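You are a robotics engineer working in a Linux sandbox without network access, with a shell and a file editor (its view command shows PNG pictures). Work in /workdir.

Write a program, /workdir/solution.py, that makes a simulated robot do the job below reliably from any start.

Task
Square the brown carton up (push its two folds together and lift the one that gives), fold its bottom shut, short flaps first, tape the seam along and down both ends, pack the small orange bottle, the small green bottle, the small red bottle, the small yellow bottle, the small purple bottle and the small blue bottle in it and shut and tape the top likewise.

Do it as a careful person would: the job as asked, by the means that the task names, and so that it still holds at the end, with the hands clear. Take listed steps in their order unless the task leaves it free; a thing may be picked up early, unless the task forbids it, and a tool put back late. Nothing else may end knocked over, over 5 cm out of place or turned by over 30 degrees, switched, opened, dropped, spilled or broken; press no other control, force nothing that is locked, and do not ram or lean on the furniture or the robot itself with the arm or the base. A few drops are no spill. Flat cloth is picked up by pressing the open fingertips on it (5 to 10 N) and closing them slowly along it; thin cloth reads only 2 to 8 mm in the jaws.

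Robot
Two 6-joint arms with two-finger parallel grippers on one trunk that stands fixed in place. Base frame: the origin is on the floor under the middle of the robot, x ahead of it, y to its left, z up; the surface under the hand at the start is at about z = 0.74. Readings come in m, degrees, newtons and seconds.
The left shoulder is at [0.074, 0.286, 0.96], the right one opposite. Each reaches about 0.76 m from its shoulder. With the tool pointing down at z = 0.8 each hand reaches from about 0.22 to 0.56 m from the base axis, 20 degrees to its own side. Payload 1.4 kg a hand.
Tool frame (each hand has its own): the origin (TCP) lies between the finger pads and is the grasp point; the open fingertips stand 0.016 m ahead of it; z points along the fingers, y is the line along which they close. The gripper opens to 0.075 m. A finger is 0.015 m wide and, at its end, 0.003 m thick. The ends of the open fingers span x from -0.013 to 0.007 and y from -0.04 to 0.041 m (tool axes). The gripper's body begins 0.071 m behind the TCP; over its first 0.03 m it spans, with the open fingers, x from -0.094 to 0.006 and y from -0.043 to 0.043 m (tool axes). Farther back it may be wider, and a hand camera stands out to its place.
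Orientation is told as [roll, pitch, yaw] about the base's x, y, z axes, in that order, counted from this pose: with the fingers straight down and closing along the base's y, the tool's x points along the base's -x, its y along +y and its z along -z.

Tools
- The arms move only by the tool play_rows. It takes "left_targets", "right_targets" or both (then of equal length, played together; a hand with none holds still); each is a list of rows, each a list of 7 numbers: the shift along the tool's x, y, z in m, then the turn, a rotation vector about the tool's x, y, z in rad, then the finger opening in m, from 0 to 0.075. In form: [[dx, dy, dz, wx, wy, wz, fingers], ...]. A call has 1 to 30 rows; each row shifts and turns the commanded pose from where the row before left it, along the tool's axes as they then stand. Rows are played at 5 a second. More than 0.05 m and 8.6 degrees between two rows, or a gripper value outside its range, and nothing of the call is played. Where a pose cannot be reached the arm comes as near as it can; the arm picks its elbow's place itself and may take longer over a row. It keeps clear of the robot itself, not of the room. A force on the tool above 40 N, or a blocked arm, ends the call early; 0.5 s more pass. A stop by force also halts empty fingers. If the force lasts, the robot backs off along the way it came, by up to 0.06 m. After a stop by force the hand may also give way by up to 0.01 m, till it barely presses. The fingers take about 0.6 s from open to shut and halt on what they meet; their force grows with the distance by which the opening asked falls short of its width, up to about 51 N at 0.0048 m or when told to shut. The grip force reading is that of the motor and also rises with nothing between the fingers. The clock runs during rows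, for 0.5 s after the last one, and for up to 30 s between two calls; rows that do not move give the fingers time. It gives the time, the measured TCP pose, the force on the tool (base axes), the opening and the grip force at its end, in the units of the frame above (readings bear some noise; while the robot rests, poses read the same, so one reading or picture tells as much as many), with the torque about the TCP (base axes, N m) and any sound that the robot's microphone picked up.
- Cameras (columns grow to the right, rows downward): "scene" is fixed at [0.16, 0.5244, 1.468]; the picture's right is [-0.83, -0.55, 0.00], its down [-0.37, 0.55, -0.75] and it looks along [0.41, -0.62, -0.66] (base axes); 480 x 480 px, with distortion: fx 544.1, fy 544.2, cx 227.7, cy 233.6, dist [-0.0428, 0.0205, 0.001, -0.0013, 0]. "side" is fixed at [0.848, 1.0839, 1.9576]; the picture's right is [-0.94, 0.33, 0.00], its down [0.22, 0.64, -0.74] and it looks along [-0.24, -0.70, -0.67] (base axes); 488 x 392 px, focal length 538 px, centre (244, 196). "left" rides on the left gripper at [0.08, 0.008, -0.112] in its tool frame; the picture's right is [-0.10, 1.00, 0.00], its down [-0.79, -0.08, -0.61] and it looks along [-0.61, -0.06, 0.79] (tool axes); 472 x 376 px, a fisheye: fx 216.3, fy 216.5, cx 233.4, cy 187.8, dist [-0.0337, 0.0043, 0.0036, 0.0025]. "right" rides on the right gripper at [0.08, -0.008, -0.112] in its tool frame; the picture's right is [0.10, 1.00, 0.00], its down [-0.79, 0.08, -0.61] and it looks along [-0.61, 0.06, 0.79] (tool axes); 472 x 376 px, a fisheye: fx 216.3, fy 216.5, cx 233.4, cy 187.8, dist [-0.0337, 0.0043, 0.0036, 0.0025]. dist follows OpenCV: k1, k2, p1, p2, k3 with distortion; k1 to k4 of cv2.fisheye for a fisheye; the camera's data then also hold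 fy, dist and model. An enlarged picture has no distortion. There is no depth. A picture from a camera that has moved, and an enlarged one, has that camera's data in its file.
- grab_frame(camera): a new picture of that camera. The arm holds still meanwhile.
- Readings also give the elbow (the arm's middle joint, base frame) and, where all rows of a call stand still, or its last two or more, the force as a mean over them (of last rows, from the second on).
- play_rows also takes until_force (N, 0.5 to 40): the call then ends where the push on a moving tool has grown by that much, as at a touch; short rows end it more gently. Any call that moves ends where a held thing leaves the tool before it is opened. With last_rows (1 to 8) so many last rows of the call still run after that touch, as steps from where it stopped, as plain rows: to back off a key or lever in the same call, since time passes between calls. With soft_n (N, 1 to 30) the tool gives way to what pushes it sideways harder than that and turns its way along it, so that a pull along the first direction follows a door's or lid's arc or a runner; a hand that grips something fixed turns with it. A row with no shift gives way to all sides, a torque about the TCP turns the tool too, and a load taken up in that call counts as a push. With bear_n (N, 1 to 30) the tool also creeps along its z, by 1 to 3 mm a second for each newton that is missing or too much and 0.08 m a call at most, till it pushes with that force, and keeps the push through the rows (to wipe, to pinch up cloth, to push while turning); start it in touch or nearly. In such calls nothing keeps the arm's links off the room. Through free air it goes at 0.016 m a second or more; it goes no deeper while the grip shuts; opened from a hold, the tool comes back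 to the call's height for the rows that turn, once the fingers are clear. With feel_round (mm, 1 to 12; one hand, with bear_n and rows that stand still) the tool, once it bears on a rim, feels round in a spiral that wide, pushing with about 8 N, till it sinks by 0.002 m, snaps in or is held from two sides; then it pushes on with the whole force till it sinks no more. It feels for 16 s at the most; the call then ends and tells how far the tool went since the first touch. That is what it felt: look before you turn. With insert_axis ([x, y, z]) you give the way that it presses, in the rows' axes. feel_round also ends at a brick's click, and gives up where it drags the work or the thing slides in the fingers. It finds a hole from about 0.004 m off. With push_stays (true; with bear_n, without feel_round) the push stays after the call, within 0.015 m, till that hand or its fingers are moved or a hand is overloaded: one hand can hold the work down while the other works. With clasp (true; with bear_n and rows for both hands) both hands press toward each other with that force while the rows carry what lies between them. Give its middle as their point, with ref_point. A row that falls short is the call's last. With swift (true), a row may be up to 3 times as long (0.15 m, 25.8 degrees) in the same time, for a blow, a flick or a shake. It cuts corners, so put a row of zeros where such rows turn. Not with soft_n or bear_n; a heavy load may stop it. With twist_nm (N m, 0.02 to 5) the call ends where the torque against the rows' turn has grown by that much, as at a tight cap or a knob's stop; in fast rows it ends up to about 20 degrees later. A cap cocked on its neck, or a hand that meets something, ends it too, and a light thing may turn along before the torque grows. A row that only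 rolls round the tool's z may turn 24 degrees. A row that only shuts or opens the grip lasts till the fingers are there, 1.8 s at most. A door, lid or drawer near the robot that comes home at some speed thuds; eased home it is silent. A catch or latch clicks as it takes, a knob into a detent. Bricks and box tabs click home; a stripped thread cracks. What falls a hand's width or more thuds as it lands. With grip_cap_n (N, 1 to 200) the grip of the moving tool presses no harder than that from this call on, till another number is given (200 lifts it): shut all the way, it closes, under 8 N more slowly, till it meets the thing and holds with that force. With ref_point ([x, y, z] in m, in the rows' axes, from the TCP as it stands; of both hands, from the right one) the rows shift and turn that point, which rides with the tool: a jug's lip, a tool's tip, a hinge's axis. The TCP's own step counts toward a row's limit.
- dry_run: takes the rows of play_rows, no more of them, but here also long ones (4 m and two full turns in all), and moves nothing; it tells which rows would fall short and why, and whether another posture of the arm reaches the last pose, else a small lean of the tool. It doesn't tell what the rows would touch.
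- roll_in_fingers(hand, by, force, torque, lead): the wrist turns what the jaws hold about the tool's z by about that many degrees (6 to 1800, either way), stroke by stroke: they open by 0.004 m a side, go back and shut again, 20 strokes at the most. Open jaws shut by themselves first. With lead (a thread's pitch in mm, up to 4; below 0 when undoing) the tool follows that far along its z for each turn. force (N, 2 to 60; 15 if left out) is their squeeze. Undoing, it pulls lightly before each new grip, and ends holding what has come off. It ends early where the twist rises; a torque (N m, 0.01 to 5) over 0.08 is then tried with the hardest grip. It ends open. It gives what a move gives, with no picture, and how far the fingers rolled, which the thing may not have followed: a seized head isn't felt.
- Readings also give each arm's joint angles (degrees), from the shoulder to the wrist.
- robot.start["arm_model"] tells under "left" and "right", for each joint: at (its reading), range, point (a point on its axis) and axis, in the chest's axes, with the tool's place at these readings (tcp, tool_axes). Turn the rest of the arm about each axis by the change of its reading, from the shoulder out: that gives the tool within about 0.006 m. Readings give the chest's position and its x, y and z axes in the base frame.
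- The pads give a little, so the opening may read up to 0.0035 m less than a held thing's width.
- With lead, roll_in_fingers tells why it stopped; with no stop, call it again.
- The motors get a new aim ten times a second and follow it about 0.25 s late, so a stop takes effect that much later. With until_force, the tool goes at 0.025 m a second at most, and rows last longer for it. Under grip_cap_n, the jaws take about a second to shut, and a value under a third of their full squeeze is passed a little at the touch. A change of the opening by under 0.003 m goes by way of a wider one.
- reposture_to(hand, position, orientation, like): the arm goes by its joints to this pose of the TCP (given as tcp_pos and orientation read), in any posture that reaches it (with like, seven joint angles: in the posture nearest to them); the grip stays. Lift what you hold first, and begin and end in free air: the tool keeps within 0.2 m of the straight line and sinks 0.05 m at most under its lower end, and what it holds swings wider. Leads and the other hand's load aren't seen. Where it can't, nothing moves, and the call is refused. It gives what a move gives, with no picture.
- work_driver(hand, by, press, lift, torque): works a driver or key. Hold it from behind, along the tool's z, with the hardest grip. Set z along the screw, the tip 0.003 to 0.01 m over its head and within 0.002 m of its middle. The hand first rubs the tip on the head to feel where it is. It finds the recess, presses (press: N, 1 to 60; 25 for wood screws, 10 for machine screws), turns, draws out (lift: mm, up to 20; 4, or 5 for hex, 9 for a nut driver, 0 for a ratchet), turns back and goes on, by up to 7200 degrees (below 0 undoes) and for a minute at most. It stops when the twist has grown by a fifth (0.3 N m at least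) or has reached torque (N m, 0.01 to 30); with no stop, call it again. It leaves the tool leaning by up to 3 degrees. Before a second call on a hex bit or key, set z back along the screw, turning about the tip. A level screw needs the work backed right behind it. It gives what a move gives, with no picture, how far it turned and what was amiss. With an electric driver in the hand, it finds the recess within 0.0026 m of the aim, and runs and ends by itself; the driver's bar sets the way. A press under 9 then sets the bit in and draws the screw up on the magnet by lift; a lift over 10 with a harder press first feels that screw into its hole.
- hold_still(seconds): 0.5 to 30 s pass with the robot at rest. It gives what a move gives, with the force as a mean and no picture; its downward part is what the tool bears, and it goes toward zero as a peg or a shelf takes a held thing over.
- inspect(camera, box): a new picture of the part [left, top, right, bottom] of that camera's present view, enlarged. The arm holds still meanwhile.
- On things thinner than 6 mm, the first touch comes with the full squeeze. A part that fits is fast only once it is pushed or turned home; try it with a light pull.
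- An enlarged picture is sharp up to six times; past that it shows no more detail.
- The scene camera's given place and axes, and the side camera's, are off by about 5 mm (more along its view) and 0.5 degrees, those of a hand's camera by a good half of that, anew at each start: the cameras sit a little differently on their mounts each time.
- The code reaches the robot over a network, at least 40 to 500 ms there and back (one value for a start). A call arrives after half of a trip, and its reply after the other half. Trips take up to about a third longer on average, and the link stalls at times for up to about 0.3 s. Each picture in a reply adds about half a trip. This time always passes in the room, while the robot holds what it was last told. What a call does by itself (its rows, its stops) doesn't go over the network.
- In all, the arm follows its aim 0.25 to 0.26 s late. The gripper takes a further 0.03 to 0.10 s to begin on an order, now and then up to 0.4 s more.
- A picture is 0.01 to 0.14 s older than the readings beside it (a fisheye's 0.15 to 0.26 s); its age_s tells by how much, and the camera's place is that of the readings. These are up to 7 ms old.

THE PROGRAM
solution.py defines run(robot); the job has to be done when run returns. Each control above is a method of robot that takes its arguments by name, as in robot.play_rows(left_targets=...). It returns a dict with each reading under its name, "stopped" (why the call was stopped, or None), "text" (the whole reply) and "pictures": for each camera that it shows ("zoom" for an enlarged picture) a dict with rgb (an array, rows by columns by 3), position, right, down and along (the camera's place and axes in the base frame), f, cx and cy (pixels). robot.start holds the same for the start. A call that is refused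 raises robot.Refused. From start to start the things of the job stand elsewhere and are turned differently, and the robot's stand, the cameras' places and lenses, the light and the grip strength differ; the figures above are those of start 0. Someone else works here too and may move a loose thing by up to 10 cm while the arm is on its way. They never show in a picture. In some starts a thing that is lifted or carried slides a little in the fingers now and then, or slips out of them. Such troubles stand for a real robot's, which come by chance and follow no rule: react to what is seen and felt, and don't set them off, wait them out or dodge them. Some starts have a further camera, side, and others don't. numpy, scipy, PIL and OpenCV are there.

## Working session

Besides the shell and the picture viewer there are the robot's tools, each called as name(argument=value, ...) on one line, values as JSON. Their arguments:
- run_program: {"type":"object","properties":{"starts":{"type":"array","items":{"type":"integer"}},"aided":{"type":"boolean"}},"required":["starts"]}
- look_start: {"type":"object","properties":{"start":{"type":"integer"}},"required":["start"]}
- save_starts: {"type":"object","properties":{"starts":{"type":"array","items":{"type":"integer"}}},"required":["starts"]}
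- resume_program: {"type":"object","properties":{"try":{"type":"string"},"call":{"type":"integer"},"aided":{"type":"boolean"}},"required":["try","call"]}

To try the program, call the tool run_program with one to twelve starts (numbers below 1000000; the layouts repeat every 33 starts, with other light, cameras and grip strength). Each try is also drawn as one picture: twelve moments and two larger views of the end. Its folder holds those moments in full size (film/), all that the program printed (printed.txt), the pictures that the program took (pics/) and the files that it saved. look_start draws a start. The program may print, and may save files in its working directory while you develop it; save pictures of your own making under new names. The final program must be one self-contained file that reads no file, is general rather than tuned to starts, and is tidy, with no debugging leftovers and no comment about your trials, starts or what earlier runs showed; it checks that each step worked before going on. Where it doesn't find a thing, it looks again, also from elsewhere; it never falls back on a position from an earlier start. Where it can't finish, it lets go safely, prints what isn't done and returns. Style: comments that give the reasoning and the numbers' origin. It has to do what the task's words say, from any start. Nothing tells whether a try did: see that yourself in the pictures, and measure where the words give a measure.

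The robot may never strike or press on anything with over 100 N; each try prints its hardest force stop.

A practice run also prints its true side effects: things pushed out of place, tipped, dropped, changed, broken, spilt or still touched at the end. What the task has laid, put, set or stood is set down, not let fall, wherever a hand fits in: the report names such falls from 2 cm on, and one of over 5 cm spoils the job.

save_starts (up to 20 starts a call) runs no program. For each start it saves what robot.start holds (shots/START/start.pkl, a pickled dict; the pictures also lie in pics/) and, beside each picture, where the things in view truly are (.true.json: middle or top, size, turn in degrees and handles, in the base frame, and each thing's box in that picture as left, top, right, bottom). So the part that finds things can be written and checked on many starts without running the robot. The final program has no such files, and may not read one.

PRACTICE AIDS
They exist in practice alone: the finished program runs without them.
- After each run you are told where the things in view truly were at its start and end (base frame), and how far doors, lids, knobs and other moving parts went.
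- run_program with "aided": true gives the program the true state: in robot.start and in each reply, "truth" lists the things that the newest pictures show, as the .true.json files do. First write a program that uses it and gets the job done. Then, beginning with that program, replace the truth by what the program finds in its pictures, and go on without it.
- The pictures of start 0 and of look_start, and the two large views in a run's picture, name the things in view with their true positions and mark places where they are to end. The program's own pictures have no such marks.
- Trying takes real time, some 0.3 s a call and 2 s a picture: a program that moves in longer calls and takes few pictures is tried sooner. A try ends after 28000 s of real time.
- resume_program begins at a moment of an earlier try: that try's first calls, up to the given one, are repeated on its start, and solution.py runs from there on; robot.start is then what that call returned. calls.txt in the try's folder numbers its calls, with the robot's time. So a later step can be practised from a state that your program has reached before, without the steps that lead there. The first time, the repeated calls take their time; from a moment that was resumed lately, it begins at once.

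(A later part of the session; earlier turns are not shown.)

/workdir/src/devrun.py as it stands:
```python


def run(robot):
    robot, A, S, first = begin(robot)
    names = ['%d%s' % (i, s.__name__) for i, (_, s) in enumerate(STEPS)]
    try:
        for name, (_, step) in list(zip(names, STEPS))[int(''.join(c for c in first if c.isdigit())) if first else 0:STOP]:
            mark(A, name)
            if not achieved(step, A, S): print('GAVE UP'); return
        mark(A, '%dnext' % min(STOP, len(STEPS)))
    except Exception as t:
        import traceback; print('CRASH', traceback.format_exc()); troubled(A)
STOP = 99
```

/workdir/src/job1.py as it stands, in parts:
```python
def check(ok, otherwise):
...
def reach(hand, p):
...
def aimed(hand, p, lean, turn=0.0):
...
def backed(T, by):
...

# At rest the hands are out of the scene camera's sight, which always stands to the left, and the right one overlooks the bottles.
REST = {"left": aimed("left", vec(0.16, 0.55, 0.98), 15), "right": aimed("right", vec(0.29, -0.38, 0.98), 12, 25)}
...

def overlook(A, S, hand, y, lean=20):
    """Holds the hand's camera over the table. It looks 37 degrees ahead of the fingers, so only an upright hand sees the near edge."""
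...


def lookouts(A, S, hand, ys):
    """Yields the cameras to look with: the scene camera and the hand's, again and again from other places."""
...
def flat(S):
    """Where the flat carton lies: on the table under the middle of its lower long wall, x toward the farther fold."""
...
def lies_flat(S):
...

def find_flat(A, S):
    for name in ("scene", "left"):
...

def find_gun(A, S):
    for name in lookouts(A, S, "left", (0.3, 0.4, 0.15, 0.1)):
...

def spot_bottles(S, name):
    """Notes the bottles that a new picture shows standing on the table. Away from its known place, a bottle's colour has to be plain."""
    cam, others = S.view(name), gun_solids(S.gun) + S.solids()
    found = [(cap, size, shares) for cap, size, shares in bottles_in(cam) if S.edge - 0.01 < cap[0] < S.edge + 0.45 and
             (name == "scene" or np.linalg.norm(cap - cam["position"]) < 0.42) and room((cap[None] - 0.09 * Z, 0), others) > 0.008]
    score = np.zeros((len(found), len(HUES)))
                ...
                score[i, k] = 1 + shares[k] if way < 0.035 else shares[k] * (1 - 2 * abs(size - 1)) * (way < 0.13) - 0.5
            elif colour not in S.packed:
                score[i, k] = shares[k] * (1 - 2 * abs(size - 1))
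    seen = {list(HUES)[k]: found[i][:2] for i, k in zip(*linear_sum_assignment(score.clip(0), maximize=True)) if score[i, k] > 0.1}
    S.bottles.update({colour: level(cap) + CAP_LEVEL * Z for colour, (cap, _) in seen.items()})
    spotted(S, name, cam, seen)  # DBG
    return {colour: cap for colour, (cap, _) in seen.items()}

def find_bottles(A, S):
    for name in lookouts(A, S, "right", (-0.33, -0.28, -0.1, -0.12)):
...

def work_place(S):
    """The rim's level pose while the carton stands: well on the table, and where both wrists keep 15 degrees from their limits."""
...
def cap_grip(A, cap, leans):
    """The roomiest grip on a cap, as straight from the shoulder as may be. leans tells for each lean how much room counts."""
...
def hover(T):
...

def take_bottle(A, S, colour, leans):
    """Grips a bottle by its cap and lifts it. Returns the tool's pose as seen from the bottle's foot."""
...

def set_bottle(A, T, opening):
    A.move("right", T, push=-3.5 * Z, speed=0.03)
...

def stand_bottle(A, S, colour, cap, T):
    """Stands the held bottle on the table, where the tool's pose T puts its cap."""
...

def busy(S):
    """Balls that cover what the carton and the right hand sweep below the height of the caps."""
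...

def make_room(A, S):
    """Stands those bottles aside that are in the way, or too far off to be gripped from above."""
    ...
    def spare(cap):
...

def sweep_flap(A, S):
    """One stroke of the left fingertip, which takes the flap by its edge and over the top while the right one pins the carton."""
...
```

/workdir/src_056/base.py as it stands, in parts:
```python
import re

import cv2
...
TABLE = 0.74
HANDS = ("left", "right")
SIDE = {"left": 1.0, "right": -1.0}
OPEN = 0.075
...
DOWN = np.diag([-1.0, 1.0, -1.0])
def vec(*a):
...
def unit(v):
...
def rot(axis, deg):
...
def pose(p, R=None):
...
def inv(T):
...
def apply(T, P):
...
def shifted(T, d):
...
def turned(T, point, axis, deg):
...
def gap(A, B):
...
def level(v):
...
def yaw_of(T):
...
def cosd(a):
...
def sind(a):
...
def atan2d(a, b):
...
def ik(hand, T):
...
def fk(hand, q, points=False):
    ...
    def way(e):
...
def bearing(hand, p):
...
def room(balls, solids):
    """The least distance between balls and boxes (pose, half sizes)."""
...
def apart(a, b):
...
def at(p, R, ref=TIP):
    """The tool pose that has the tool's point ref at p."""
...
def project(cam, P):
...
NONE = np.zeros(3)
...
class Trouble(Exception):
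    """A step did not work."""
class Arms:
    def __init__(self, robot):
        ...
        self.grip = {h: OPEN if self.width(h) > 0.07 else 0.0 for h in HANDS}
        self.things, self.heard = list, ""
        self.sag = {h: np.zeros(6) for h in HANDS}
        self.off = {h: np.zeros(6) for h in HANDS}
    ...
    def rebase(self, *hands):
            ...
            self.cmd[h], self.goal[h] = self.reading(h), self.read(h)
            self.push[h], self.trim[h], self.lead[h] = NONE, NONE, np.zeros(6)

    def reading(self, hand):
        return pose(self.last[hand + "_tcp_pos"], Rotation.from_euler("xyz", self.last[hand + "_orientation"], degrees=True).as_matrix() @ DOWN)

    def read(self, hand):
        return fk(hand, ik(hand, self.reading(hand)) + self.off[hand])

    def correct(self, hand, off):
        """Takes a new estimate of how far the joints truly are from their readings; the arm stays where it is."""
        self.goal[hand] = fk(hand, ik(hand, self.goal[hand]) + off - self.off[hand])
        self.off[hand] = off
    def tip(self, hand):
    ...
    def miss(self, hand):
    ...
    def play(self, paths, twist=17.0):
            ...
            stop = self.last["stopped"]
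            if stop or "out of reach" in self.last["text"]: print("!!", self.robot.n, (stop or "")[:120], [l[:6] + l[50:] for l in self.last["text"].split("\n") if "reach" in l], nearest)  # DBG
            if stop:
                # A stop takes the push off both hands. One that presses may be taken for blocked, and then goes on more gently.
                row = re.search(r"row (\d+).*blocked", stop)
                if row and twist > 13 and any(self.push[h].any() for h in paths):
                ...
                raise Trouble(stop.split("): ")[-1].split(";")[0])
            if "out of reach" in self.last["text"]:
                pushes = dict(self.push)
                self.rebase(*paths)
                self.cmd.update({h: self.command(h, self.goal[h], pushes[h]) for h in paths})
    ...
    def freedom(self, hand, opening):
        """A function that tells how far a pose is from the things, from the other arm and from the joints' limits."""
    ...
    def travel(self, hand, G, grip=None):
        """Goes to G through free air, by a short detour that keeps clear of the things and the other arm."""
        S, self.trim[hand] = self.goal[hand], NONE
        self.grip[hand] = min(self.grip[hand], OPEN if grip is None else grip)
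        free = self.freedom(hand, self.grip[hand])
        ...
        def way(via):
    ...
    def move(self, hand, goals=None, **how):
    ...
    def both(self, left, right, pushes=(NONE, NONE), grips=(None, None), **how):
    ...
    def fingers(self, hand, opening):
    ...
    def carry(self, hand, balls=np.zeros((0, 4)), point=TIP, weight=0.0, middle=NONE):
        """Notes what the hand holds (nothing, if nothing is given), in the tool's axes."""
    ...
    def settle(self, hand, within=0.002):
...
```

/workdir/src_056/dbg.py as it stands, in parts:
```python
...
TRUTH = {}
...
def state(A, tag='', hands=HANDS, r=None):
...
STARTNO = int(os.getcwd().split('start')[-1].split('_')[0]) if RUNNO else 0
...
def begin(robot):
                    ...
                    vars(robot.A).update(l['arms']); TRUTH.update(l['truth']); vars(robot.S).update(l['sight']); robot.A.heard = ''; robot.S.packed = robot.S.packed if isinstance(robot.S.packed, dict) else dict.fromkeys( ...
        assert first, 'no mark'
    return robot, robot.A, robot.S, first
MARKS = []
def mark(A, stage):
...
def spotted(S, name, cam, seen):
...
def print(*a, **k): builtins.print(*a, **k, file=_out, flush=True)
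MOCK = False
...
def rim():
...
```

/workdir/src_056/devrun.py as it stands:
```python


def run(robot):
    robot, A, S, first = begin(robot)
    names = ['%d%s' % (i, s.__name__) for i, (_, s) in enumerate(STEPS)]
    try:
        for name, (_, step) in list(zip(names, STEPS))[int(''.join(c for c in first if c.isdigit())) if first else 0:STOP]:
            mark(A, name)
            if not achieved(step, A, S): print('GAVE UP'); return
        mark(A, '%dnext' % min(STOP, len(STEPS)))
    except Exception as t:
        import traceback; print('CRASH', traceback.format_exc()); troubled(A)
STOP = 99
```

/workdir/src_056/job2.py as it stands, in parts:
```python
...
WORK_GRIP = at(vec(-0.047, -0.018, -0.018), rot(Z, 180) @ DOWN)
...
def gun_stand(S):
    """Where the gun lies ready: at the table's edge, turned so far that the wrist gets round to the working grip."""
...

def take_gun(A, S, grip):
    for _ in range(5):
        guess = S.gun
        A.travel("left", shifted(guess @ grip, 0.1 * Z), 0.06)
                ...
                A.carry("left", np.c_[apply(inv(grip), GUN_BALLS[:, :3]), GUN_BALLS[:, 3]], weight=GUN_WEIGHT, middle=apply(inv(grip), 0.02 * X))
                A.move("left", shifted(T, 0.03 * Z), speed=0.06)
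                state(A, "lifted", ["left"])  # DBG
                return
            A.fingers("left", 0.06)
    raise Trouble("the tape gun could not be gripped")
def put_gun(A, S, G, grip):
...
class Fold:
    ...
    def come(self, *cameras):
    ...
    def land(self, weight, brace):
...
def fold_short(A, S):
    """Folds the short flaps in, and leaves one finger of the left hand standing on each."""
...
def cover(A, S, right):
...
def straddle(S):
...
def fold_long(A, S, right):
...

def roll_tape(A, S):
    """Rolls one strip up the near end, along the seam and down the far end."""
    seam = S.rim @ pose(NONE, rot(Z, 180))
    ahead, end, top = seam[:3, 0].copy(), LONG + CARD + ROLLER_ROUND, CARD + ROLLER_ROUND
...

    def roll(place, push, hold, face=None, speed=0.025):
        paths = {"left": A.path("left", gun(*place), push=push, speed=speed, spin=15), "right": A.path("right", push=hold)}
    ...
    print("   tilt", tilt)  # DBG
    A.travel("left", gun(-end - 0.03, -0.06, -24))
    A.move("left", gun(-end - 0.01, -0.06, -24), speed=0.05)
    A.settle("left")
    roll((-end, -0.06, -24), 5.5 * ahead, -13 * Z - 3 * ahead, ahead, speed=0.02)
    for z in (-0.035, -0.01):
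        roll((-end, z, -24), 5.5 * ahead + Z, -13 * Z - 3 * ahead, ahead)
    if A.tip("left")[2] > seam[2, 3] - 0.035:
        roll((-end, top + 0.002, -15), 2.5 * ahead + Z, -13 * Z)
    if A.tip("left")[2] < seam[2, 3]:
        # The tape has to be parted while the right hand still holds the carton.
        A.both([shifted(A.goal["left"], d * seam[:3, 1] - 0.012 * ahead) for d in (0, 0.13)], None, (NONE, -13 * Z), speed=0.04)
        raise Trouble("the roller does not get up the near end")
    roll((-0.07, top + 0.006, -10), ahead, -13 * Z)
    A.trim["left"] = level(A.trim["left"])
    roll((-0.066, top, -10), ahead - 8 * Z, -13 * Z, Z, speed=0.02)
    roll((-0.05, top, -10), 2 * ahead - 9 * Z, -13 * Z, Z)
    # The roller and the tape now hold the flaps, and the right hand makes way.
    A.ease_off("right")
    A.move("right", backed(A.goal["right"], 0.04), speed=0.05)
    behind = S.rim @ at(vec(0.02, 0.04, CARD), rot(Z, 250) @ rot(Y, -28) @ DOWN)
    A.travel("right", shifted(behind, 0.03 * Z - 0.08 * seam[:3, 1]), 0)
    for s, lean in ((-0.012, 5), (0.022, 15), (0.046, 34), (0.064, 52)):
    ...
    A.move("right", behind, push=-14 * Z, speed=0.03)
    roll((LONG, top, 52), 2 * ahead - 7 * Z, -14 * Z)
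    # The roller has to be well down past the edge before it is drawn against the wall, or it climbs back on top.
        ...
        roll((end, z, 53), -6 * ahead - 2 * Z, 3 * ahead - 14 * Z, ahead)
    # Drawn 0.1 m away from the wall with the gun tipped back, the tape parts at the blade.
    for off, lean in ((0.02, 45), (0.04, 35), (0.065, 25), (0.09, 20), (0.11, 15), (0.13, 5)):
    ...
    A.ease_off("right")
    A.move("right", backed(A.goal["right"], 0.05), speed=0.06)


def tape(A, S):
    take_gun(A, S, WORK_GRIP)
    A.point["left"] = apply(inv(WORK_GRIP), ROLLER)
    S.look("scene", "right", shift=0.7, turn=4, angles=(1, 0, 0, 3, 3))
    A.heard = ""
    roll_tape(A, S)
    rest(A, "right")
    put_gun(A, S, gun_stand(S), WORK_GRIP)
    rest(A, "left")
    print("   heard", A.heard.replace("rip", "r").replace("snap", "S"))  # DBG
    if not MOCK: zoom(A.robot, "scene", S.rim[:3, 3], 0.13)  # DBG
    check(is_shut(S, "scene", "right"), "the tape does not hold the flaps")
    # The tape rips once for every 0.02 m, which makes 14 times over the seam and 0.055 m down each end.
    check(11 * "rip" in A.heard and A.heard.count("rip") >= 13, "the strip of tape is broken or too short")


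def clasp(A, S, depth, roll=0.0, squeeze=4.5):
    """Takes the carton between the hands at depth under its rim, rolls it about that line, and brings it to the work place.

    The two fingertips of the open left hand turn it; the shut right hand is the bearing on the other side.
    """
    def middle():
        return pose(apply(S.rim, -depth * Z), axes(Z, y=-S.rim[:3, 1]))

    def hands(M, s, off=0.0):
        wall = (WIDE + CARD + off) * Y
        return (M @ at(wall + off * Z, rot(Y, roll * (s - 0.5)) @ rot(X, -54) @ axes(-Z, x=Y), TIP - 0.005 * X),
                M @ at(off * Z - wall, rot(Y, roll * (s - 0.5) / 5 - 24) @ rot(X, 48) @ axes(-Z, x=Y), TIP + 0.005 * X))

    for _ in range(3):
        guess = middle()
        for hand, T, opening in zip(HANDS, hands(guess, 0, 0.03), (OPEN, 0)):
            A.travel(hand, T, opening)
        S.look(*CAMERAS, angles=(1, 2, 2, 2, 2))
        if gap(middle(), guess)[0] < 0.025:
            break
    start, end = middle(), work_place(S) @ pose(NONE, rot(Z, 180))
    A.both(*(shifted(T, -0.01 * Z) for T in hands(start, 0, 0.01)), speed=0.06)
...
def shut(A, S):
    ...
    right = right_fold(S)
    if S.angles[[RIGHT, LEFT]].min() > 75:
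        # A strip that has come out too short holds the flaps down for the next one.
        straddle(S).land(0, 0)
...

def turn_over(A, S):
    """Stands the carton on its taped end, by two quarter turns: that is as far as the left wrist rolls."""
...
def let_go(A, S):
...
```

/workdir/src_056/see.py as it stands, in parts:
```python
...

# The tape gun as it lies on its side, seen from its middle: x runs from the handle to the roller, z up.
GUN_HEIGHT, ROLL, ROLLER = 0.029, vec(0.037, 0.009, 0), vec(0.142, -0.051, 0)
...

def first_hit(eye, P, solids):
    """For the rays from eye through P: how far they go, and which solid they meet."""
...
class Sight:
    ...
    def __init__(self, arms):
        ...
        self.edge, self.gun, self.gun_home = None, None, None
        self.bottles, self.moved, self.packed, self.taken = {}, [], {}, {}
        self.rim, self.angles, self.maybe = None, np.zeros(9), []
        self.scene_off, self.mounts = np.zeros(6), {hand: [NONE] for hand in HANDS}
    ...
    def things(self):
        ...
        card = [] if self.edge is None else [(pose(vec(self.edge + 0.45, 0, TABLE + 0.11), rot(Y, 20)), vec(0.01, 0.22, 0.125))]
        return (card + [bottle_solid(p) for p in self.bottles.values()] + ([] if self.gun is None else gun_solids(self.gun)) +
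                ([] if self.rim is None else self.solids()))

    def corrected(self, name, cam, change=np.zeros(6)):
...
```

```bash
cd /workdir/tools; cat > /tmp/e2.py <<'E'
from ed import ed
ed('base.py',
'''        self.things, self.heard = list, ""
''','''        self.things, self.heard, self.stale, self.rests = list, "", set(), {}
''',
'''            self.push[h], self.trim[h], self.lead[h] = NONE, NONE, np.zeros(6)
''','''            self.push[h], self.trim[h], self.lead[h] = NONE, NONE, np.zeros(6)
        self.stale.update(hands)

    def anchor(self, hand):
        """Rows are steps from the commanded pose, which is not told, and which a stop changes. This sets it to where the hand is."""
        self.stale.discard(hand)
        here, (position, orientation, joints) = self.reading(hand), (self.last[hand + k] for k in ("_tcp_pos", "_orientation", "_joint angles"))
        with contextlib.suppress(self.robot.Refused):
            self.last, self.cmd[hand] = self.robot.reposture_to(hand=hand, position=position, orientation=orientation, like=joints), here
            print("   anchored", hand, self.robot.n, np.round(gap(here, self.reading(hand)), 3), self.last["stopped"])  # DBG
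''',
'import re\n','import contextlib\nimport re\n',
'''            if stop:
                # A stop takes''','''            if stop or "out of reach" in self.last["text"]:
                self.stale.update(HANDS)
            if stop:
                # A stop takes''',
'''            if "out of reach" in self.last["text"]:
                pushes = dict(self.push)
''','''            if any(float(m) > 0.015 or float(deg) > 8 for m, deg in re.findall(r"short by ([\\d.]+) m and ([\\d.]+)", self.last["text"])):
                pushes = dict(self.push)
''',
'''        S, self.trim[hand] = self.goal[hand], NONE
''','''        if hand in self.stale:
            self.anchor(hand)
        S, self.trim[hand] = self.goal[hand], NONE
''')

ed('see.py',
'''# The tape gun as it lies on its side''','''def lying_in(cam, colour, low, high, others):
    """The pose of a fallen bottle (on the table under its middle, x toward its cap) outside of the solids in others; None if it does not show."""
    shown = np.ones_like(cam["light"])
    for solids in others:
        cv2.fillConvexPoly(shown, cv2.convexHull(np.int32(project(cam, edge_points(solids)).clip(-9999, 9999))), 0)
    cam = dict(cam, dark=shown * ramp(cam["light"], -0.7, -1.1) * ramp(cam["colour"], 0.45, 0.3), drink=shown * tinted(cam, HUES[colour], 16, 0.5))
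    body = np.linspace(-0.048, 0.008, 8)
    marks = [("dark", grid((0.041, 0.046, 0.051), (-0.012, 0, 0.012), 0), 0.45), ("dark", ring(0.032) + 0.046 * X, -0.7),
             ("drink", grid(body, (-0.016, 0, 0.016), 0), 0.55), ("drink", np.vstack([grid(body, (-0.028, 0.028), 0), grid(-0.075, (-0.01, 0.01), 0)]), -0.6)]
    M, score = match(cam, [(image, P + (TABLE + ROUND) * Z, weight) for image, P, weight in marks], low, high)
    print("   lying", colour, M[:2, 3].round(3), round(yaw_of(M)), round(score, 2), TRUTH.get("small %s bottle" % colour, {}).get("centre"))  # DBG
    return shifted(M, TABLE * Z) if score > 0.49 else None


# The tape gun as it lies on its side''',
'''def first_hit(''','''def roll_in(cam, G):
    """How far the tape roll is from where the gun's pose G has it, by the rims of its face (radii 0.038 and 0.055 m)."""
    best = NONE
    for step in (0.006, 0.002, 0.0005):
        tried = best + step * grid(*np.tile(np.arange(-6, 7), (3, 1)))
        score = sum(side * inside * sample(cam["tape"], project(cam, apply(G, tried[:, None] + ROLL + ring(radius + side * step, 0.025, 36)))).mean(1)
                    for radius, inside in ((0.038, 1), (0.055, -1)) for side in (-1, 1))
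        best = tried[score.argmax()]
    return best


def first_hit(''',
'''        self.bottles, self.moved, self.packed, self.taken = {}, [], {}, {}
''','''        self.bottles, self.fallen, self.moved, self.packed, self.taken = {}, {}, [], {}, {}
''',
'''        return (card + [bottle_solid(p) for p in self.bottles.values()] + ([] if self.gun is None else gun_solids(self.gun)) +
                ([] if self.rim is None else self.solids()))
''','''        bottles = [bottle_solid(p) for p in self.bottles.values()] + [(shifted(M, ROUND * Z), vec(TALL / 2, ROUND, ROUND)) for M in self.fallen.values()]
        return card + bottles + ([] if self.gun is None else gun_solids(self.gun)) + ([] if self.rim is None else self.solids())
''')

s=open('/workdir/src/job1.py').read()
def between(s,a,b): i=s.index(a); return s[i:s.index(b,i)]
ed('job1.py',
between(s,'# At rest the hands','def overlook'),'''def rests(eye):
    """At rest the left arm is out of the sight of the scene camera at eye, which stands to the left, and the right hand overlooks the bottles."""
    sight = np.linspace(eye, grid((0.3, 0.55), (-0.1, 0.15), 0.8), 40).reshape(-1, 3), 0.0
    left = [aimed("left", vec(0.06 + 0.27 * cosd(a), 0.3 + 0.27 * sind(a), 0.98), 15) for a in (68, 85, 100)]
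    return {"left": max(left, key=lambda T: min(apart(body("left", T), sight), -0.015)), "right": aimed("right", vec(0.29, -0.38, 0.98), 12, 25)}


def rest(A, *hands):
    for hand in hands:
        A.travel(hand, A.rests[hand], OPEN)


def peer(A, hand, p, normal):
    """Brings a hand's camera to where it sees p ahead of its fingers, from 0.22 m and from the side that normal points to."""
    free, chance, best = A.freedom(hand, OPEN), np.random.default_rng(0), (-9, ik(hand, A.goal[hand]))
    for _ in range(2500):
        q = best[1] + chance.normal(size=6) * chance.choice((2, 6, 20))
        T = fk(hand, q)
        d = apply(T, vec(0.08, 0, -0.112)) - p
        x, y, z = -unit(d) @ T[:3, :3]
        merit = min(unit(d) @ normal, 0.65) + 3 * min(0.15 - abs(x + 0.17), 0.55 - abs(y), z, 0) - 2 * abs(np.linalg.norm(d) - 0.22)
        if merit > best[0] and T[2, 3] > TABLE + 0.14 and free(T).min() > 0.035:
            best = merit, q
    A.travel(hand, fk(hand, best[1]), OPEN)


''',
between(s,'def find_flat','def find_gun'),'''def slotted(S, cam, x):
    """How plainly a picture shows dark slots between the flat carton's upper flaps, at x."""
    P = grid(x + np.linspace(-0.01, 0.01, 21), np.outer((-1, 1), np.linspace(0.07, 0.108, 8)).ravel(), 0.009)
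    light, card = (sample(cam[k], project(cam, apply(flat(S), P)).reshape(21, -1, 2)) for k in ("light", "card"))
    shown = card.mean(0) > 0.6
    across = light @ shown / (shown.sum() + 2)
    return np.median(across) - across.min()


def find_flat(A, S):
    for hand, y in (("right", -0.15), ("left", 0.15), ("right", -0.05)):
        overlook(A, S, hand, y)
        S.rim, S.angles = pose(TABLE * Z, rot(Z, -90)) @ FLAT, np.r_[2, np.zeros(8)]
        # The outline is nearly the same a quarter turn on, and quite the same half a turn on. The slots lie 0.11 m from one fold only.
        for name in (hand, "scene"):
            S.find(S.view(name))
            S.maybe += [(turned(S.rim, apply(flat(S), WIDE * X), Z, a), S.angles) for a in (0, 90)]
        with contextlib.suppress(Trouble):
            if sum(slotted(S, cam, 0.082) - slotted(S, cam, 0.028) for cam in S.look("scene", hand, shift=2, angles=np.zeros(5)).values()) > 0:
                S.rim = turned(S.rim, apply(flat(S), WIDE * X), Z, 180)
            return
        rest(A, hand)
    raise Trouble("the carton is not to be seen")


''',
between(s,'def find_bottles','def work_place'),'''def spot_fallen(S, cam, colour, low, high):
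    M = lying_in(cam, colour, low, high, [] if lies_flat(S) else [S.solids()])
    if M is not None:
        S.fallen[colour] = M


def find_bottles(A, S):
    """Finds every bottle that is not yet packed, and stands up those that have fallen."""
    def missing():
        return [colour for colour in HUES if colour not in {**S.bottles, **S.fallen, **S.packed}]

    for _ in range(12):
        for name in lookouts(A, S, "right", (-0.33, -0.28, -0.1, -0.12)):
            # From afar a bottle that lies looks much like one that stands, so only the hand's camera looks for those.
            cam = S.view(name)
            spot_bottles(S, cam)
            for colour in missing() if name in HANDS else ():
                spot_fallen(S, cam, colour, (S.edge, -0.6, -180), (S.edge + 0.45, 0.12, 180))
            if not missing():
                break
        check(not missing(), "the %s bottle is not to be seen" % " and the ".join(missing()))
        if not S.fallen:
            return
        raise_bottle(A, S, min(S.fallen, key=lambda colour: reach("right", S.fallen[colour][:3, 3])))
    raise Trouble("a fallen bottle does not come up")


def survey(A, S):
    A.rests = rests(np.asarray(S.picture("scene")["position"]))
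    rest(A, *HANDS)
    S.edge = table_edge(S.view("scene"))
    find_flat(A, S)
    overlook(A, S, "left", 0.27)
    S.edge = table_edge(S.look(*CAMERAS, angles=np.zeros(5))["scene"]) if not MOCK else S.edge
    find_gun(A, S)
    print("   gun", (S.gun[:3, 3] - TRUTH["blue tape gun"]["centre"]).round(3), round(yaw_of(S.gun) - TRUTH["blue tape gun"]["yaw"])) if "blue tape gun" in TRUTH else 0  # DBG
    find_bottles(A, S)


''',
'''def spot_bottles(S, name):
    """Notes the bottles that a new picture shows standing on the table. Away from its known place, a bottle's colour has to be plain."""
    cam, others = S.view(name), gun_solids(S.gun) + S.solids()
''','''def spot_bottles(S, cam):
    """Notes the bottles that a picture shows standing on the table. Away from its known place, a bottle's colour has to be plain."""
    others = gun_solids(S.gun) + S.solids()
''',
'(name == "scene" or np.linalg','(cam.get("model") != "fisheye" or np.linalg',
'            elif colour not in S.packed:\n','            elif colour not in S.packed and colour not in S.fallen:\n',
'spotted(S, name, cam, seen)','spotted(S, "right" if cam.get("model") == "fisheye" else "scene", cam, seen)',
between(s,'def take_bottle','def set_bottle'),'''def grip_bottle(A, S, colour, foot, T):
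    """Grips the bottle at the pose foot with the tool at T, and lifts it. Returns the tool's pose as seen from the foot, or None after a miss."""
    A.move("right", backed(T, 0.035), speed=0.08)
    A.settle("right")
    A.move("right", T, speed=0.05)
    A.settle("right", 0.003)
    hold = inv(foot) @ A.read("right")
    if 0.024 < A.fingers("right", 0) < 0.045 or MOCK:
        state(A, "gripped " + colour, ["right"])  # DBG
        # The closing fingers have drawn the bottle to their middle.
        hold = hold @ pose(apply(inv(hold), hold[2, 3] * Z)[1] * Y)
        S.taken["right"] = colour, foot[:3, 3], T
        A.carry("right", np.c_[apply(inv(hold), grid(0, 0, (0.02, 0.045, 0.07))), np.full(3, 0.024)], weight=1.0, middle=apply(inv(hold), 0.045 * Z))
        S.bottles.pop(colour, None)
        A.move("right", shifted(T, 0.025 * Z), speed=0.06)
        return hold
    A.fingers("right", 0.065)
    A.move("right", hover(T))
    return None


def take_bottle(A, S, colour, leans):
    """Takes a standing bottle by its cap."""
    for again in range(6):
        if colour not in S.bottles:
            find_bottles(A, S)
        guess = S.bottles.pop(colour)
        T = cap_grip(A, guess, leans)
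        S.bottles[colour] = guess
        A.travel("right", backed(hover(T), 0.03 * (again % 2)), 0.07)
        cap = spot_bottles(S, S.view("right")).get(colour)
        if cap is None:
            del S.bottles[colour]
        elif np.linalg.norm(cap - guess) < 0.035:
            hold = grip_bottle(A, S, colour, pose(vec(*cap[:2], TABLE)), shifted(T, cap - guess))
            if hold is not None:
                return hold
    raise Trouble("the %s bottle could not be gripped" % colour)


''',
between(s,'def stand_bottle','def busy'),'''def stand_bottle(A, S, colour, foot, T):
    """Stands the held bottle on the point foot of the table, where the tool's pose T puts it."""
    A.travel("right", shifted(T, 0.025 * Z))
    A.settle("right", 0.004)
    set_bottle(A, T, 0.065)
    S.bottles[colour] = level(foot) + CAP_LEVEL * Z
    A.move("right", hover(A.goal["right"]), speed=0.08)
    if colour not in spot_bottles(S, S.view("right")):
        A.move("right", hover(A.goal["right"]), speed=0.08)
        overlook(A, S, "right", foot[1])
        del S.bottles[colour]


''',
between(s,'def make_room','def sweep_flap'),'''def spare(swept, p):
    """How far a bottle at p is from being in the way, or too far off to be gripped from above."""
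    return min(room(swept, [bottle_solid(p)]), 0.565 - reach("right", p))


def free_spot(A, S, holds, turns, wide=0.055):
    """The best pose on the table for a bottle that needs so wide a gap to the others, and that the tool has to hold in each of holds."""
    swept, free, origin = busy(S), A.freedom("right", 0.06), A.tip("right")

    def merit(P):
        foot = P[:3, 3]
        least = min(spare(swept, foot) - 0.015, 0.025, *(np.linalg.norm(level(cap - foot)) - wide for cap in S.bottles.values()))
        rooms = [(free(shifted(P @ hold, 0.025 * Z)) * vec(1, 1, 1, 0.5)).min() for hold in holds] if least > 0 else [least - 1]
        return min(least, *rooms) - 0.02 * np.linalg.norm(foot - origin)

    feet = grid(S.edge + np.arange(0.05, 0.33, 0.015), np.arange(-0.42, -0.05, 0.015), TABLE)
    best = max((pose(p, rot(Z, bearing("right", p) + turn - atan2d(*holds[0][1::-1, 2]))) for p in feet for turn in turns), key=merit)
    print("   spot", origin.round(3), best[:3, 3].round(3), round(merit(best), 3), ik("right", best @ holds[0]).round())  # DBG
    return best


def make_room(A, S):
    """Stands those bottles aside that are in the way."""
    swept = busy(S)
    for _ in range(9):
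        amiss = [colour for colour, cap in S.bottles.items() if spare(swept, cap) < (0.022 if lies_flat(S) and colour not in S.moved else 0.004)]
        if not amiss:
            return
        colour = min(amiss, key=lambda c: reach("right", S.bottles[c]))
        hold = take_bottle(A, S, colour, dict.fromkeys((20, 30, 40, 50, 60), 0.02))
        P = free_spot(A, S, [hold], (0, 30, -30))
        stand_bottle(A, S, colour, P[:3, 3], P @ hold)
        S.moved.append(colour)
        if colour not in S.bottles:
            find_bottles(A, S)
    raise Trouble("there is no room for the bottles")


def body_grip(lean, flip):
    """The tool's pose on a lying bottle's body, with the wrist leaning toward the cap."""
    return at(vec(-0.008, 0, ROUND), rot(Y, lean) @ rot(Z, flip) @ DOWN, 0.005 * Z)


def raise_bottle(A, S, colour):
    """Stands a fallen bottle up. That takes a grip from the cap's side; where the arm does not get there, it first lays the bottle better."""
    guess, free = S.fallen.pop(colour), A.freedom("right", 0.06)

    def over(T):
        return shifted(backed(T, 0.06), 0.08 * Z)

    def merit(grip):
        T = guess @ body_grip(*grip)
        return min(0.012, *((free(U) * vec(1, 1, 1, 0.5)).min() for U in (shifted(T, 0.005 * Z), hover(T), over(T)))) + 0.007 * (grip[0] > 30)

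    lean, flip = max(((lean, flip) for lean in (45, 36, 15, -5, -20, -35, -50) for flip in (0, 180)), key=merit)
    print("   raise", colour, lean, flip, round(merit((lean, flip)), 3), ik("right", guess @ body_grip(lean, flip)).round())  # DBG
    grip, S.fallen[colour], near = body_grip(lean, flip), guess, np.r_[guess[:2, 3], yaw_of(guess)]
    A.travel("right", over(guess @ grip), 0.07)
    del S.fallen[colour]
    spot_fallen(S, S.view("right"), colour, near - (0.04, 0.04, 35), near + (0.04, 0.04, 35))
    if colour not in S.fallen or (gap(S.fallen[colour], guess) > vec(0.025, 15)).any():
        return
    M, turns = S.fallen.pop(colour), (0, 40, -40, 70, -70, 95, -95)
    laid = None if lean > 30 else free_spot(A, S, [grip, body_grip(45, 180)], turns, 0.09) @ grip
    hold = grip_bottle(A, S, colour, M @ pose(vec(-TALL / 2, 0, ROUND), rot(Y, 90)), M @ grip)
    if hold is None:
        return
    if laid is None:
        P = free_spot(A, S, [hold], turns, 0.07)
        stand_bottle(A, S, colour, P[:3, 3], P @ hold)
    else:
        A.travel("right", shifted(laid, 0.025 * Z))
        set_bottle(A, laid, 0.06)
        A.move("right", hover(A.goal["right"]), speed=0.05)
        S.fallen[colour] = laid @ inv(grip)


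''')

s=open('/workdir/src/job2.py').read()
ed('job2.py',
'''                A.move("left", shifted(T, 0.03 * Z), speed=0.06)
                state(A, "lifted", ["left"])  # DBG
                return
''','''                seat = roll_in(S.view("left"), A.read("left") @ inv(grip)) if grip is WORK_GRIP else None
                A.move("left", shifted(T, 0.03 * Z), speed=0.06)
                state(A, "lifted", ["left"])  # DBG
                return seat
''',
'''def take_gun(A, S, grip):
''','''def take_gun(A, S, grip):
    """Lifts the gun by its handle. For the working grip it returns where the roll was in the hand before that."""
''',
'''def roll_tape(A, S):
    """Rolls one strip up the near end, along the seam and down the far end."""
''','''def roll_tape(A, S, seat):
    """Rolls one strip up the near end, along the seam and down the far end. Returns False, with the flaps still held, if it could not begin."""
''',
between(s,'    A.travel("left", gun(-end - 0.03','    roll((-0.05, top'),'''    A.travel("left", gun(-end - 0.03, -0.06, -24))
    # The roller is over twice as far from the fingers as the roll, and lays no tape 0.015 m beside the seam.
    slid = roll_in(S.view("left"), A.read("left") @ inv(WORK_GRIP)) - seat
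    print("   slid", (seat * 1000).round(1), (slid * 1000).round(1))  # DBG
    if np.linalg.norm(slid) > 0.006 and not MOCK:
        return False
    A.move("left", gun(-end - 0.01, -0.06, -24), speed=0.05)
    A.settle("left")
    roll((-end, -0.06, -24), 5.5 * ahead, -13 * Z - 3 * ahead, ahead, speed=0.02)
    A.heard = ""
    for z in (-0.035, -0.008):
        roll((-end, z, -24), 5.5 * ahead + Z, -13 * Z - 3 * ahead, ahead)
    # The tape rips off the roll once for every 0.02 m. A stub of it has to be parted while the right hand still holds the carton.
    if height() < -0.035 or "rip" not in A.heard and not MOCK:
        A.both([shifted(A.goal["left"], d * seam[:3, 1] - 0.015 * ahead) for d in (0, 0.13)], None, (NONE, -13 * Z), speed=0.04)
        return False
    roll((-end, top + 0.002, -15), 2.5 * ahead + Z, -13 * Z)
    roll((-0.073, top + 0.006, -10), ahead, -13 * Z)
    A.trim["left"] = level(A.trim["left"])
    roll((-0.07, top, -10), ahead - 8 * Z, -13 * Z, Z, speed=0.02)
''',
'''    def roll(place, push''','''    def height():
        return A.tip("left")[2] - seam[2, 3]

    def roll(place, push''',
between(s,'    roll((LONG, top, 52)','    # Drawn 0.1 m'),'''    # The strip breaks where the roller skips more than 0.04 m. So it presses till it drops over the edge, and again right below that.
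    for s in (LONG + 0.002, LONG + 0.011, LONG + 0.02):
        if height() > 0.004:
            roll((s, top, 52), 2 * ahead - 7 * Z, -14 * Z)
    A.trim["left"] = NONE
    for z, press, down in ((-0.017, 1, 0), (-0.018, 6, 1.5), (-0.045, 6, 2), (-0.064, 6, 2)):
        roll((end, z, 53), -press * ahead - down * Z, press / 2 * ahead - 14 * Z, ahead)
''',
between(s,'''    A.move("right", backed(A.goal["right"], 0.05), speed=0.06)


def tape''','def clasp'),'''    A.move("right", backed(A.goal["right"], 0.05), speed=0.06)
    return True


def taped(S, cam, xs, zs):
    """The share of the seam's points at xs and zs that tape covers. It has the card's hue, but over twice its colour."""
    colour = sample(cam["colour"], project(cam, apply(S.rim, grid(xs, 0, zs)[:, None] + grid(0, (-0.042, -0.007, 0.007, 0.042), 0))))
    print("   taped", np.median(colour[:, ::3]).round(2), (colour[:, 1:3].min(1) / np.median(colour[:, ::3])).round(1))  # DBG
    return (colour[:, 1:3].min(1) > 1.35 * np.median(colour[:, ::3])).mean()


def seam_taped(S):
    return taped(S, S.view("scene"), np.linspace(-0.07, 0.07, 8), CARD)


def tape(A, S):
    for _ in range(4):
        seat = take_gun(A, S, WORK_GRIP)
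        A.point["left"] = apply(inv(WORK_GRIP), ROLLER)
        S.look("scene", "right", shift=0.7, turn=4, angles=(1, 0, 0, 3, 3))
        rolled = roll_tape(A, S, seat)
        if rolled:
            rest(A, "right")
        put_gun(A, S, gun_stand(S), WORK_GRIP)
        if rolled:
            print("   heard", A.heard.replace("rip", "r").replace("snap", "S"))  # DBG
            return
    raise Trouble("the tape does not take hold")


def is_taped(A, S):
    """Looks whether tape runs along the whole seam, and 0.04 m or more down both ends."""
    rest(A, *HANDS)
    is_shut(S, "scene", "right")
    if MOCK: return True  # DBG
    if seam_taped(S) < 0.8:
        return False
    for hand in HANDS:
        peer(A, hand, apply(S.rim, vec(-SIDE[hand] * LONG, 0, -0.03)), -SIDE[hand] * S.rim[:3, 0])
    cams = S.look(*HANDS, shift=0.7, turn=3, angles=(1, 0, 0, 0, 0))
    for hand in HANDS: taped(S, cams[hand], -SIDE[hand] * (LONG + CARD), np.arange(-0.04, -0.081, -0.005))  # DBG
    return min(taped(S, cams[hand], -SIDE[hand] * (LONG + CARD), np.linspace(-0.008, -0.04, 6)) for hand in HANDS) > 0.8


''',
'        spot_bottles(S, name)\n','        spot_bottles(S, S.view(name))\n',
between(s,'    if S.angles[[RIGHT, LEFT]].min() > 75:\n        # A strip','def turn_over'),'''    if S.angles[RIGHT] > 35 and seam_taped(S) > 0.4:
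        if is_taped(A, S):
            return
        # A strip that has come out too short holds the flaps down for the next one.
        rest(A, *HANDS)
        S.angles[1:5] = 90
        straddle(S).land(0, 0)
        A.move("right", push=-13 * Z)
    else:
        # Without tape no long flap stays below 55 degrees.
        S.angles[[RIGHT, LEFT]] = S.angles[[RIGHT, LEFT]].clip(max=55)
        if S.angles[RIGHT] < 35:
            fold_short(A, S)
            cover(A, S, right)
        else:
            right.come()
        fold_long(A, S, right)
    tape(A, S)
    check(is_taped(A, S), "the strip of tape is broken or too short")


''')
ed('dbg.py','''        assert first, 'no mark'
''','''        for p in sorted(glob.glob('/workdir/runs/*_start%d/marks.pkl' % STARTNO))[::-1] if not first else ():
            f = open(p.replace('marks', 'log'), 'rb')
            while not first:
                try: l = pickle.load(f)
                except Exception: break
                r = l['reply']
                if 'left_tcp_pos' in r and abs(r['time_s'] - robot.start['time_s']) < 2.5 and np.abs(np.subtract(r['left_tcp_pos'] + r['right_tcp_pos'], robot.start['left_tcp_pos'] + robot.start['right_tcp_pos'])).max() < 0.004:
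                    vars(robot.A).update(l['arms']); TRUTH.update(l['truth']); vars(robot.S).update(l['sight']); robot.n = l['n']; robot.A.rebase(*HANDS)
                    first = [m for m in pickle.load(open(p, 'rb')) if m['n'] <= l['n']][-1]['stage'] + '!'
        assert first, 'no mark'
        robot.A.rests = rests(np.asarray(robot.S.picture('scene')['position']))
        if '!' in first: let_go(robot.A, robot.S); worked(take_stock, robot.A, robot.S)
''')
ed('devrun.py','''            if not achieved(step, A, S): print('GAVE UP'); return
''','''            if not achieved(step, A, S): print('GAVE UP'); return
            if 990 <= STARTNO < 1980: return topple(A, S)
''','''STOP = 99''','''def topple(A, S):
    """Practice for raise_bottle: lets bottles go, tilted, a little above the table."""
    r = np.random.default_rng(STARTNO)
    for colour in sorted(HUES, key=lambda c: reach('right', S.bottles[c]))[1:4]:
        mark(A, '0topple'); take_bottle(A, S, colour, dict.fromkeys((20, 30, 40), 0.02)); T = shifted(A.goal['right'], 0.04 * Z); free = A.freedom('right', 0.04)
        U = max((turned(T, T[:3, 3], rot(Z, r.uniform(0, 360)) @ X, 40) for _ in range(5)), key=lambda U: min(free(U).min(), 0.015))
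        A.move('right', [T, U]); A.fingers('right', 0.06); A.carry('right'); A.robot.hold_still(seconds=2); rest(A, 'right')
        if not achieved(find_bottles, A, S): print('GAVE UP'); return
STOP = 99''')
E
python3 - < /tmp/e2.py; cd ..; grep -n "REST\|spot_bottles" src/*.py tools/mock.py | cut -c1-140; tools/dev; cat tools/mock.py | head -70
```

```text
src/job1.py:103:def spot_bottles(S, cam):
src/job1.py:137:            spot_bottles(S, cam)
src/job1.py:258:        cap = spot_bottles(S, S.view("right")).get(colour)
src/job1.py:285:    if colour not in spot_bottles(S, S.view("right")):
src/job2.py:420:        spot_bottles(S, S.view(name))
tools/mock.py:41:        g['overlook']=(lambda f: lambda A,S,h,*y:(f(A,S,h,*y),setattr(S,'gun',S.gun if S.gun is not None else gun(0))))(g['
"""kinematic stand-in for smoke tests: mock.py start [start...]"""
import sys,pickle,runpy,json,glob,io,contextlib,time
from an import *
class Robot:
    class Refused(Exception): pass
    def __init__(s,n):
        s.start=pickle.load(open('/workdir/shots/%d/start.pkl'%(n%33),'rb')); s.T={h:rd(s.start,h) for h in HANDS}; s.w={h:.075 for h in HANDS}; s.t=0; s.n=0; s.S=None; s.m={}; s.stage=''
    def reply(s):
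        s.n+=1; r=dict(time_s=s.t,stopped=None,text='',pictures=s.start['pictures'])
        for h in HANDS:
            r.update({h+'_tcp_pos':s.T[h][:3,3],h+'_orientation':Rotation.from_matrix(s.T[h][:3,:3]@DOWN).as_euler('xyz',degrees=True),h+'_ft_force':[0,0,0],h+'_moment':[0,0,0],h+'_grip_width':s.w[h],h+'_grip_force':0,h+'_joint angles':np.insert(ik(h,s.T[h]),2,0)})
        return r
    def play_rows(s,**k):
        hs=[h for h in HANDS if h+'_targets' in k]; n=len(k[hs[0]+'_targets']); assert 1<=n<=30; worst=np.ones(3)
        th=[] if s.S is None or s.S.rim is None else s.S.things()[:-12]
        for i in range(n):
            for h in hs:
                r=np.array(k[h+'_targets'][i]); assert np.linalg.norm(r[:3])<=.05 and np.degrees(np.linalg.norm(r[3:6]))<=8.6 and 0<=r[6]<=.075,r
                s.T[h]=s.T[h]@pose(r[:3],Rotation.from_rotvec(r[3:6]).as_matrix()); s.w[h]=r[6]
            if i%2 and i<n-1: continue
            B=[body(h,s.T[h],s.w[h]) for h in HANDS]; s.m[s.stage]=np.minimum(s.m.get(s.stage,99),[margin(h,s.T[h]) if n<14 else 99 for h in HANDS])
            worst=np.minimum(worst,(apart(*B),min(room(b,FIXED[1:]) for b in B),min(room(B[HANDS.index(h)],th) if not len(s.S.arms.held[h]) and n>1 else 1 for h in hs) if th else 1))
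        if (worst<(.008,.015,-.004)).any(): print('   call %d after %s: arms, plate, things'%(s.S.arms.robot.n+1 if s.S else 0,vars(s).get('tag')),(worst*1000).round())
        s.t+=n*.2+.8; return s.reply()
    def __getattr__(s,name):
        def f(**k):
            r=s.reply(); r['pictures']=dict(r['pictures'],zoom=r['pictures']['scene']); return r
        return f
if __name__=='__main__':
    for n in map(int,sys.argv[1:]):
        g={}; exec(compile(open('/workdir/solution.py').read(),'solution.py','exec'),g); g['STARTNO']=n; g['VAR']=n//33%4; g['state']=lambda A,tag='',*a,**k:setattr(r,'tag',tag); g['MOCK']=True; Ar=g['Arms']; Ar.read=(lambda f: lambda s,h: s.goal[h] if h in s.goal else f(s,h))(Ar.read)
        os.chdir('/tmp'); r=Robot(n); T=things(n); t0=time.time()
        g['check']=g['report']=g['spotted']=lambda *a:None
        def spot(S,name):
            r.S=S
            if not S.bottles and not S.packed: S.bottles={c:vec(*T['small %s bottle'%c]['centre'][:2],.8395) if 'small %s bottle'%c in T else vec(.45,-.45,.8395) for c in g['HUES']}
            return dict(S.bottles)
        def gun(cam):
            if r.S is not None: return r.S.gun
            t=T.get('blue tape gun',dict(centre=[0.537,0.359,0.769],yaw=13)); return pose(t['centre'],rot(Z,t['yaw']))
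        g['overlook']=(lambda f: lambda A,S,h,*y:(f(A,S,h,*y),setattr(S,'gun',S.gun if S.gun is not None else gun(0))))(g['overlook']); g['spot_bottles']=spot; g['gun_in']=gun; g['mark']=lambda A,name:(setattr(r,'tag',name),setattr(r,'stage',name))
        pr=g['print']; g['print']=lambda *a:pr(*a,*([r.stage,r.tag] if a[0].strip() in ('parted','twist','limit','tight travel') else [])) if a[0].strip() not in ('packed','gun','spot')  else 0
        if os.environ.get('SKIP'):
            def jump(A,S): g['make_room'](A,S); S.rim,S.angles=shifted(g['work_place'](S),.92*Z),np.r_[90.,np.zeros(8)]; g['rest'](A,*HANDS)
            g['STEPS'][1]=('',jump)
        g['run'](r); print(' '.join('%s(%d %d)'%(k[:5],*v) for k,v in r.m.items())); print('mock',n,'ok %.0f s %d calls, cpu %.0f'%(r.t,r.n,time.time()-t0))
```

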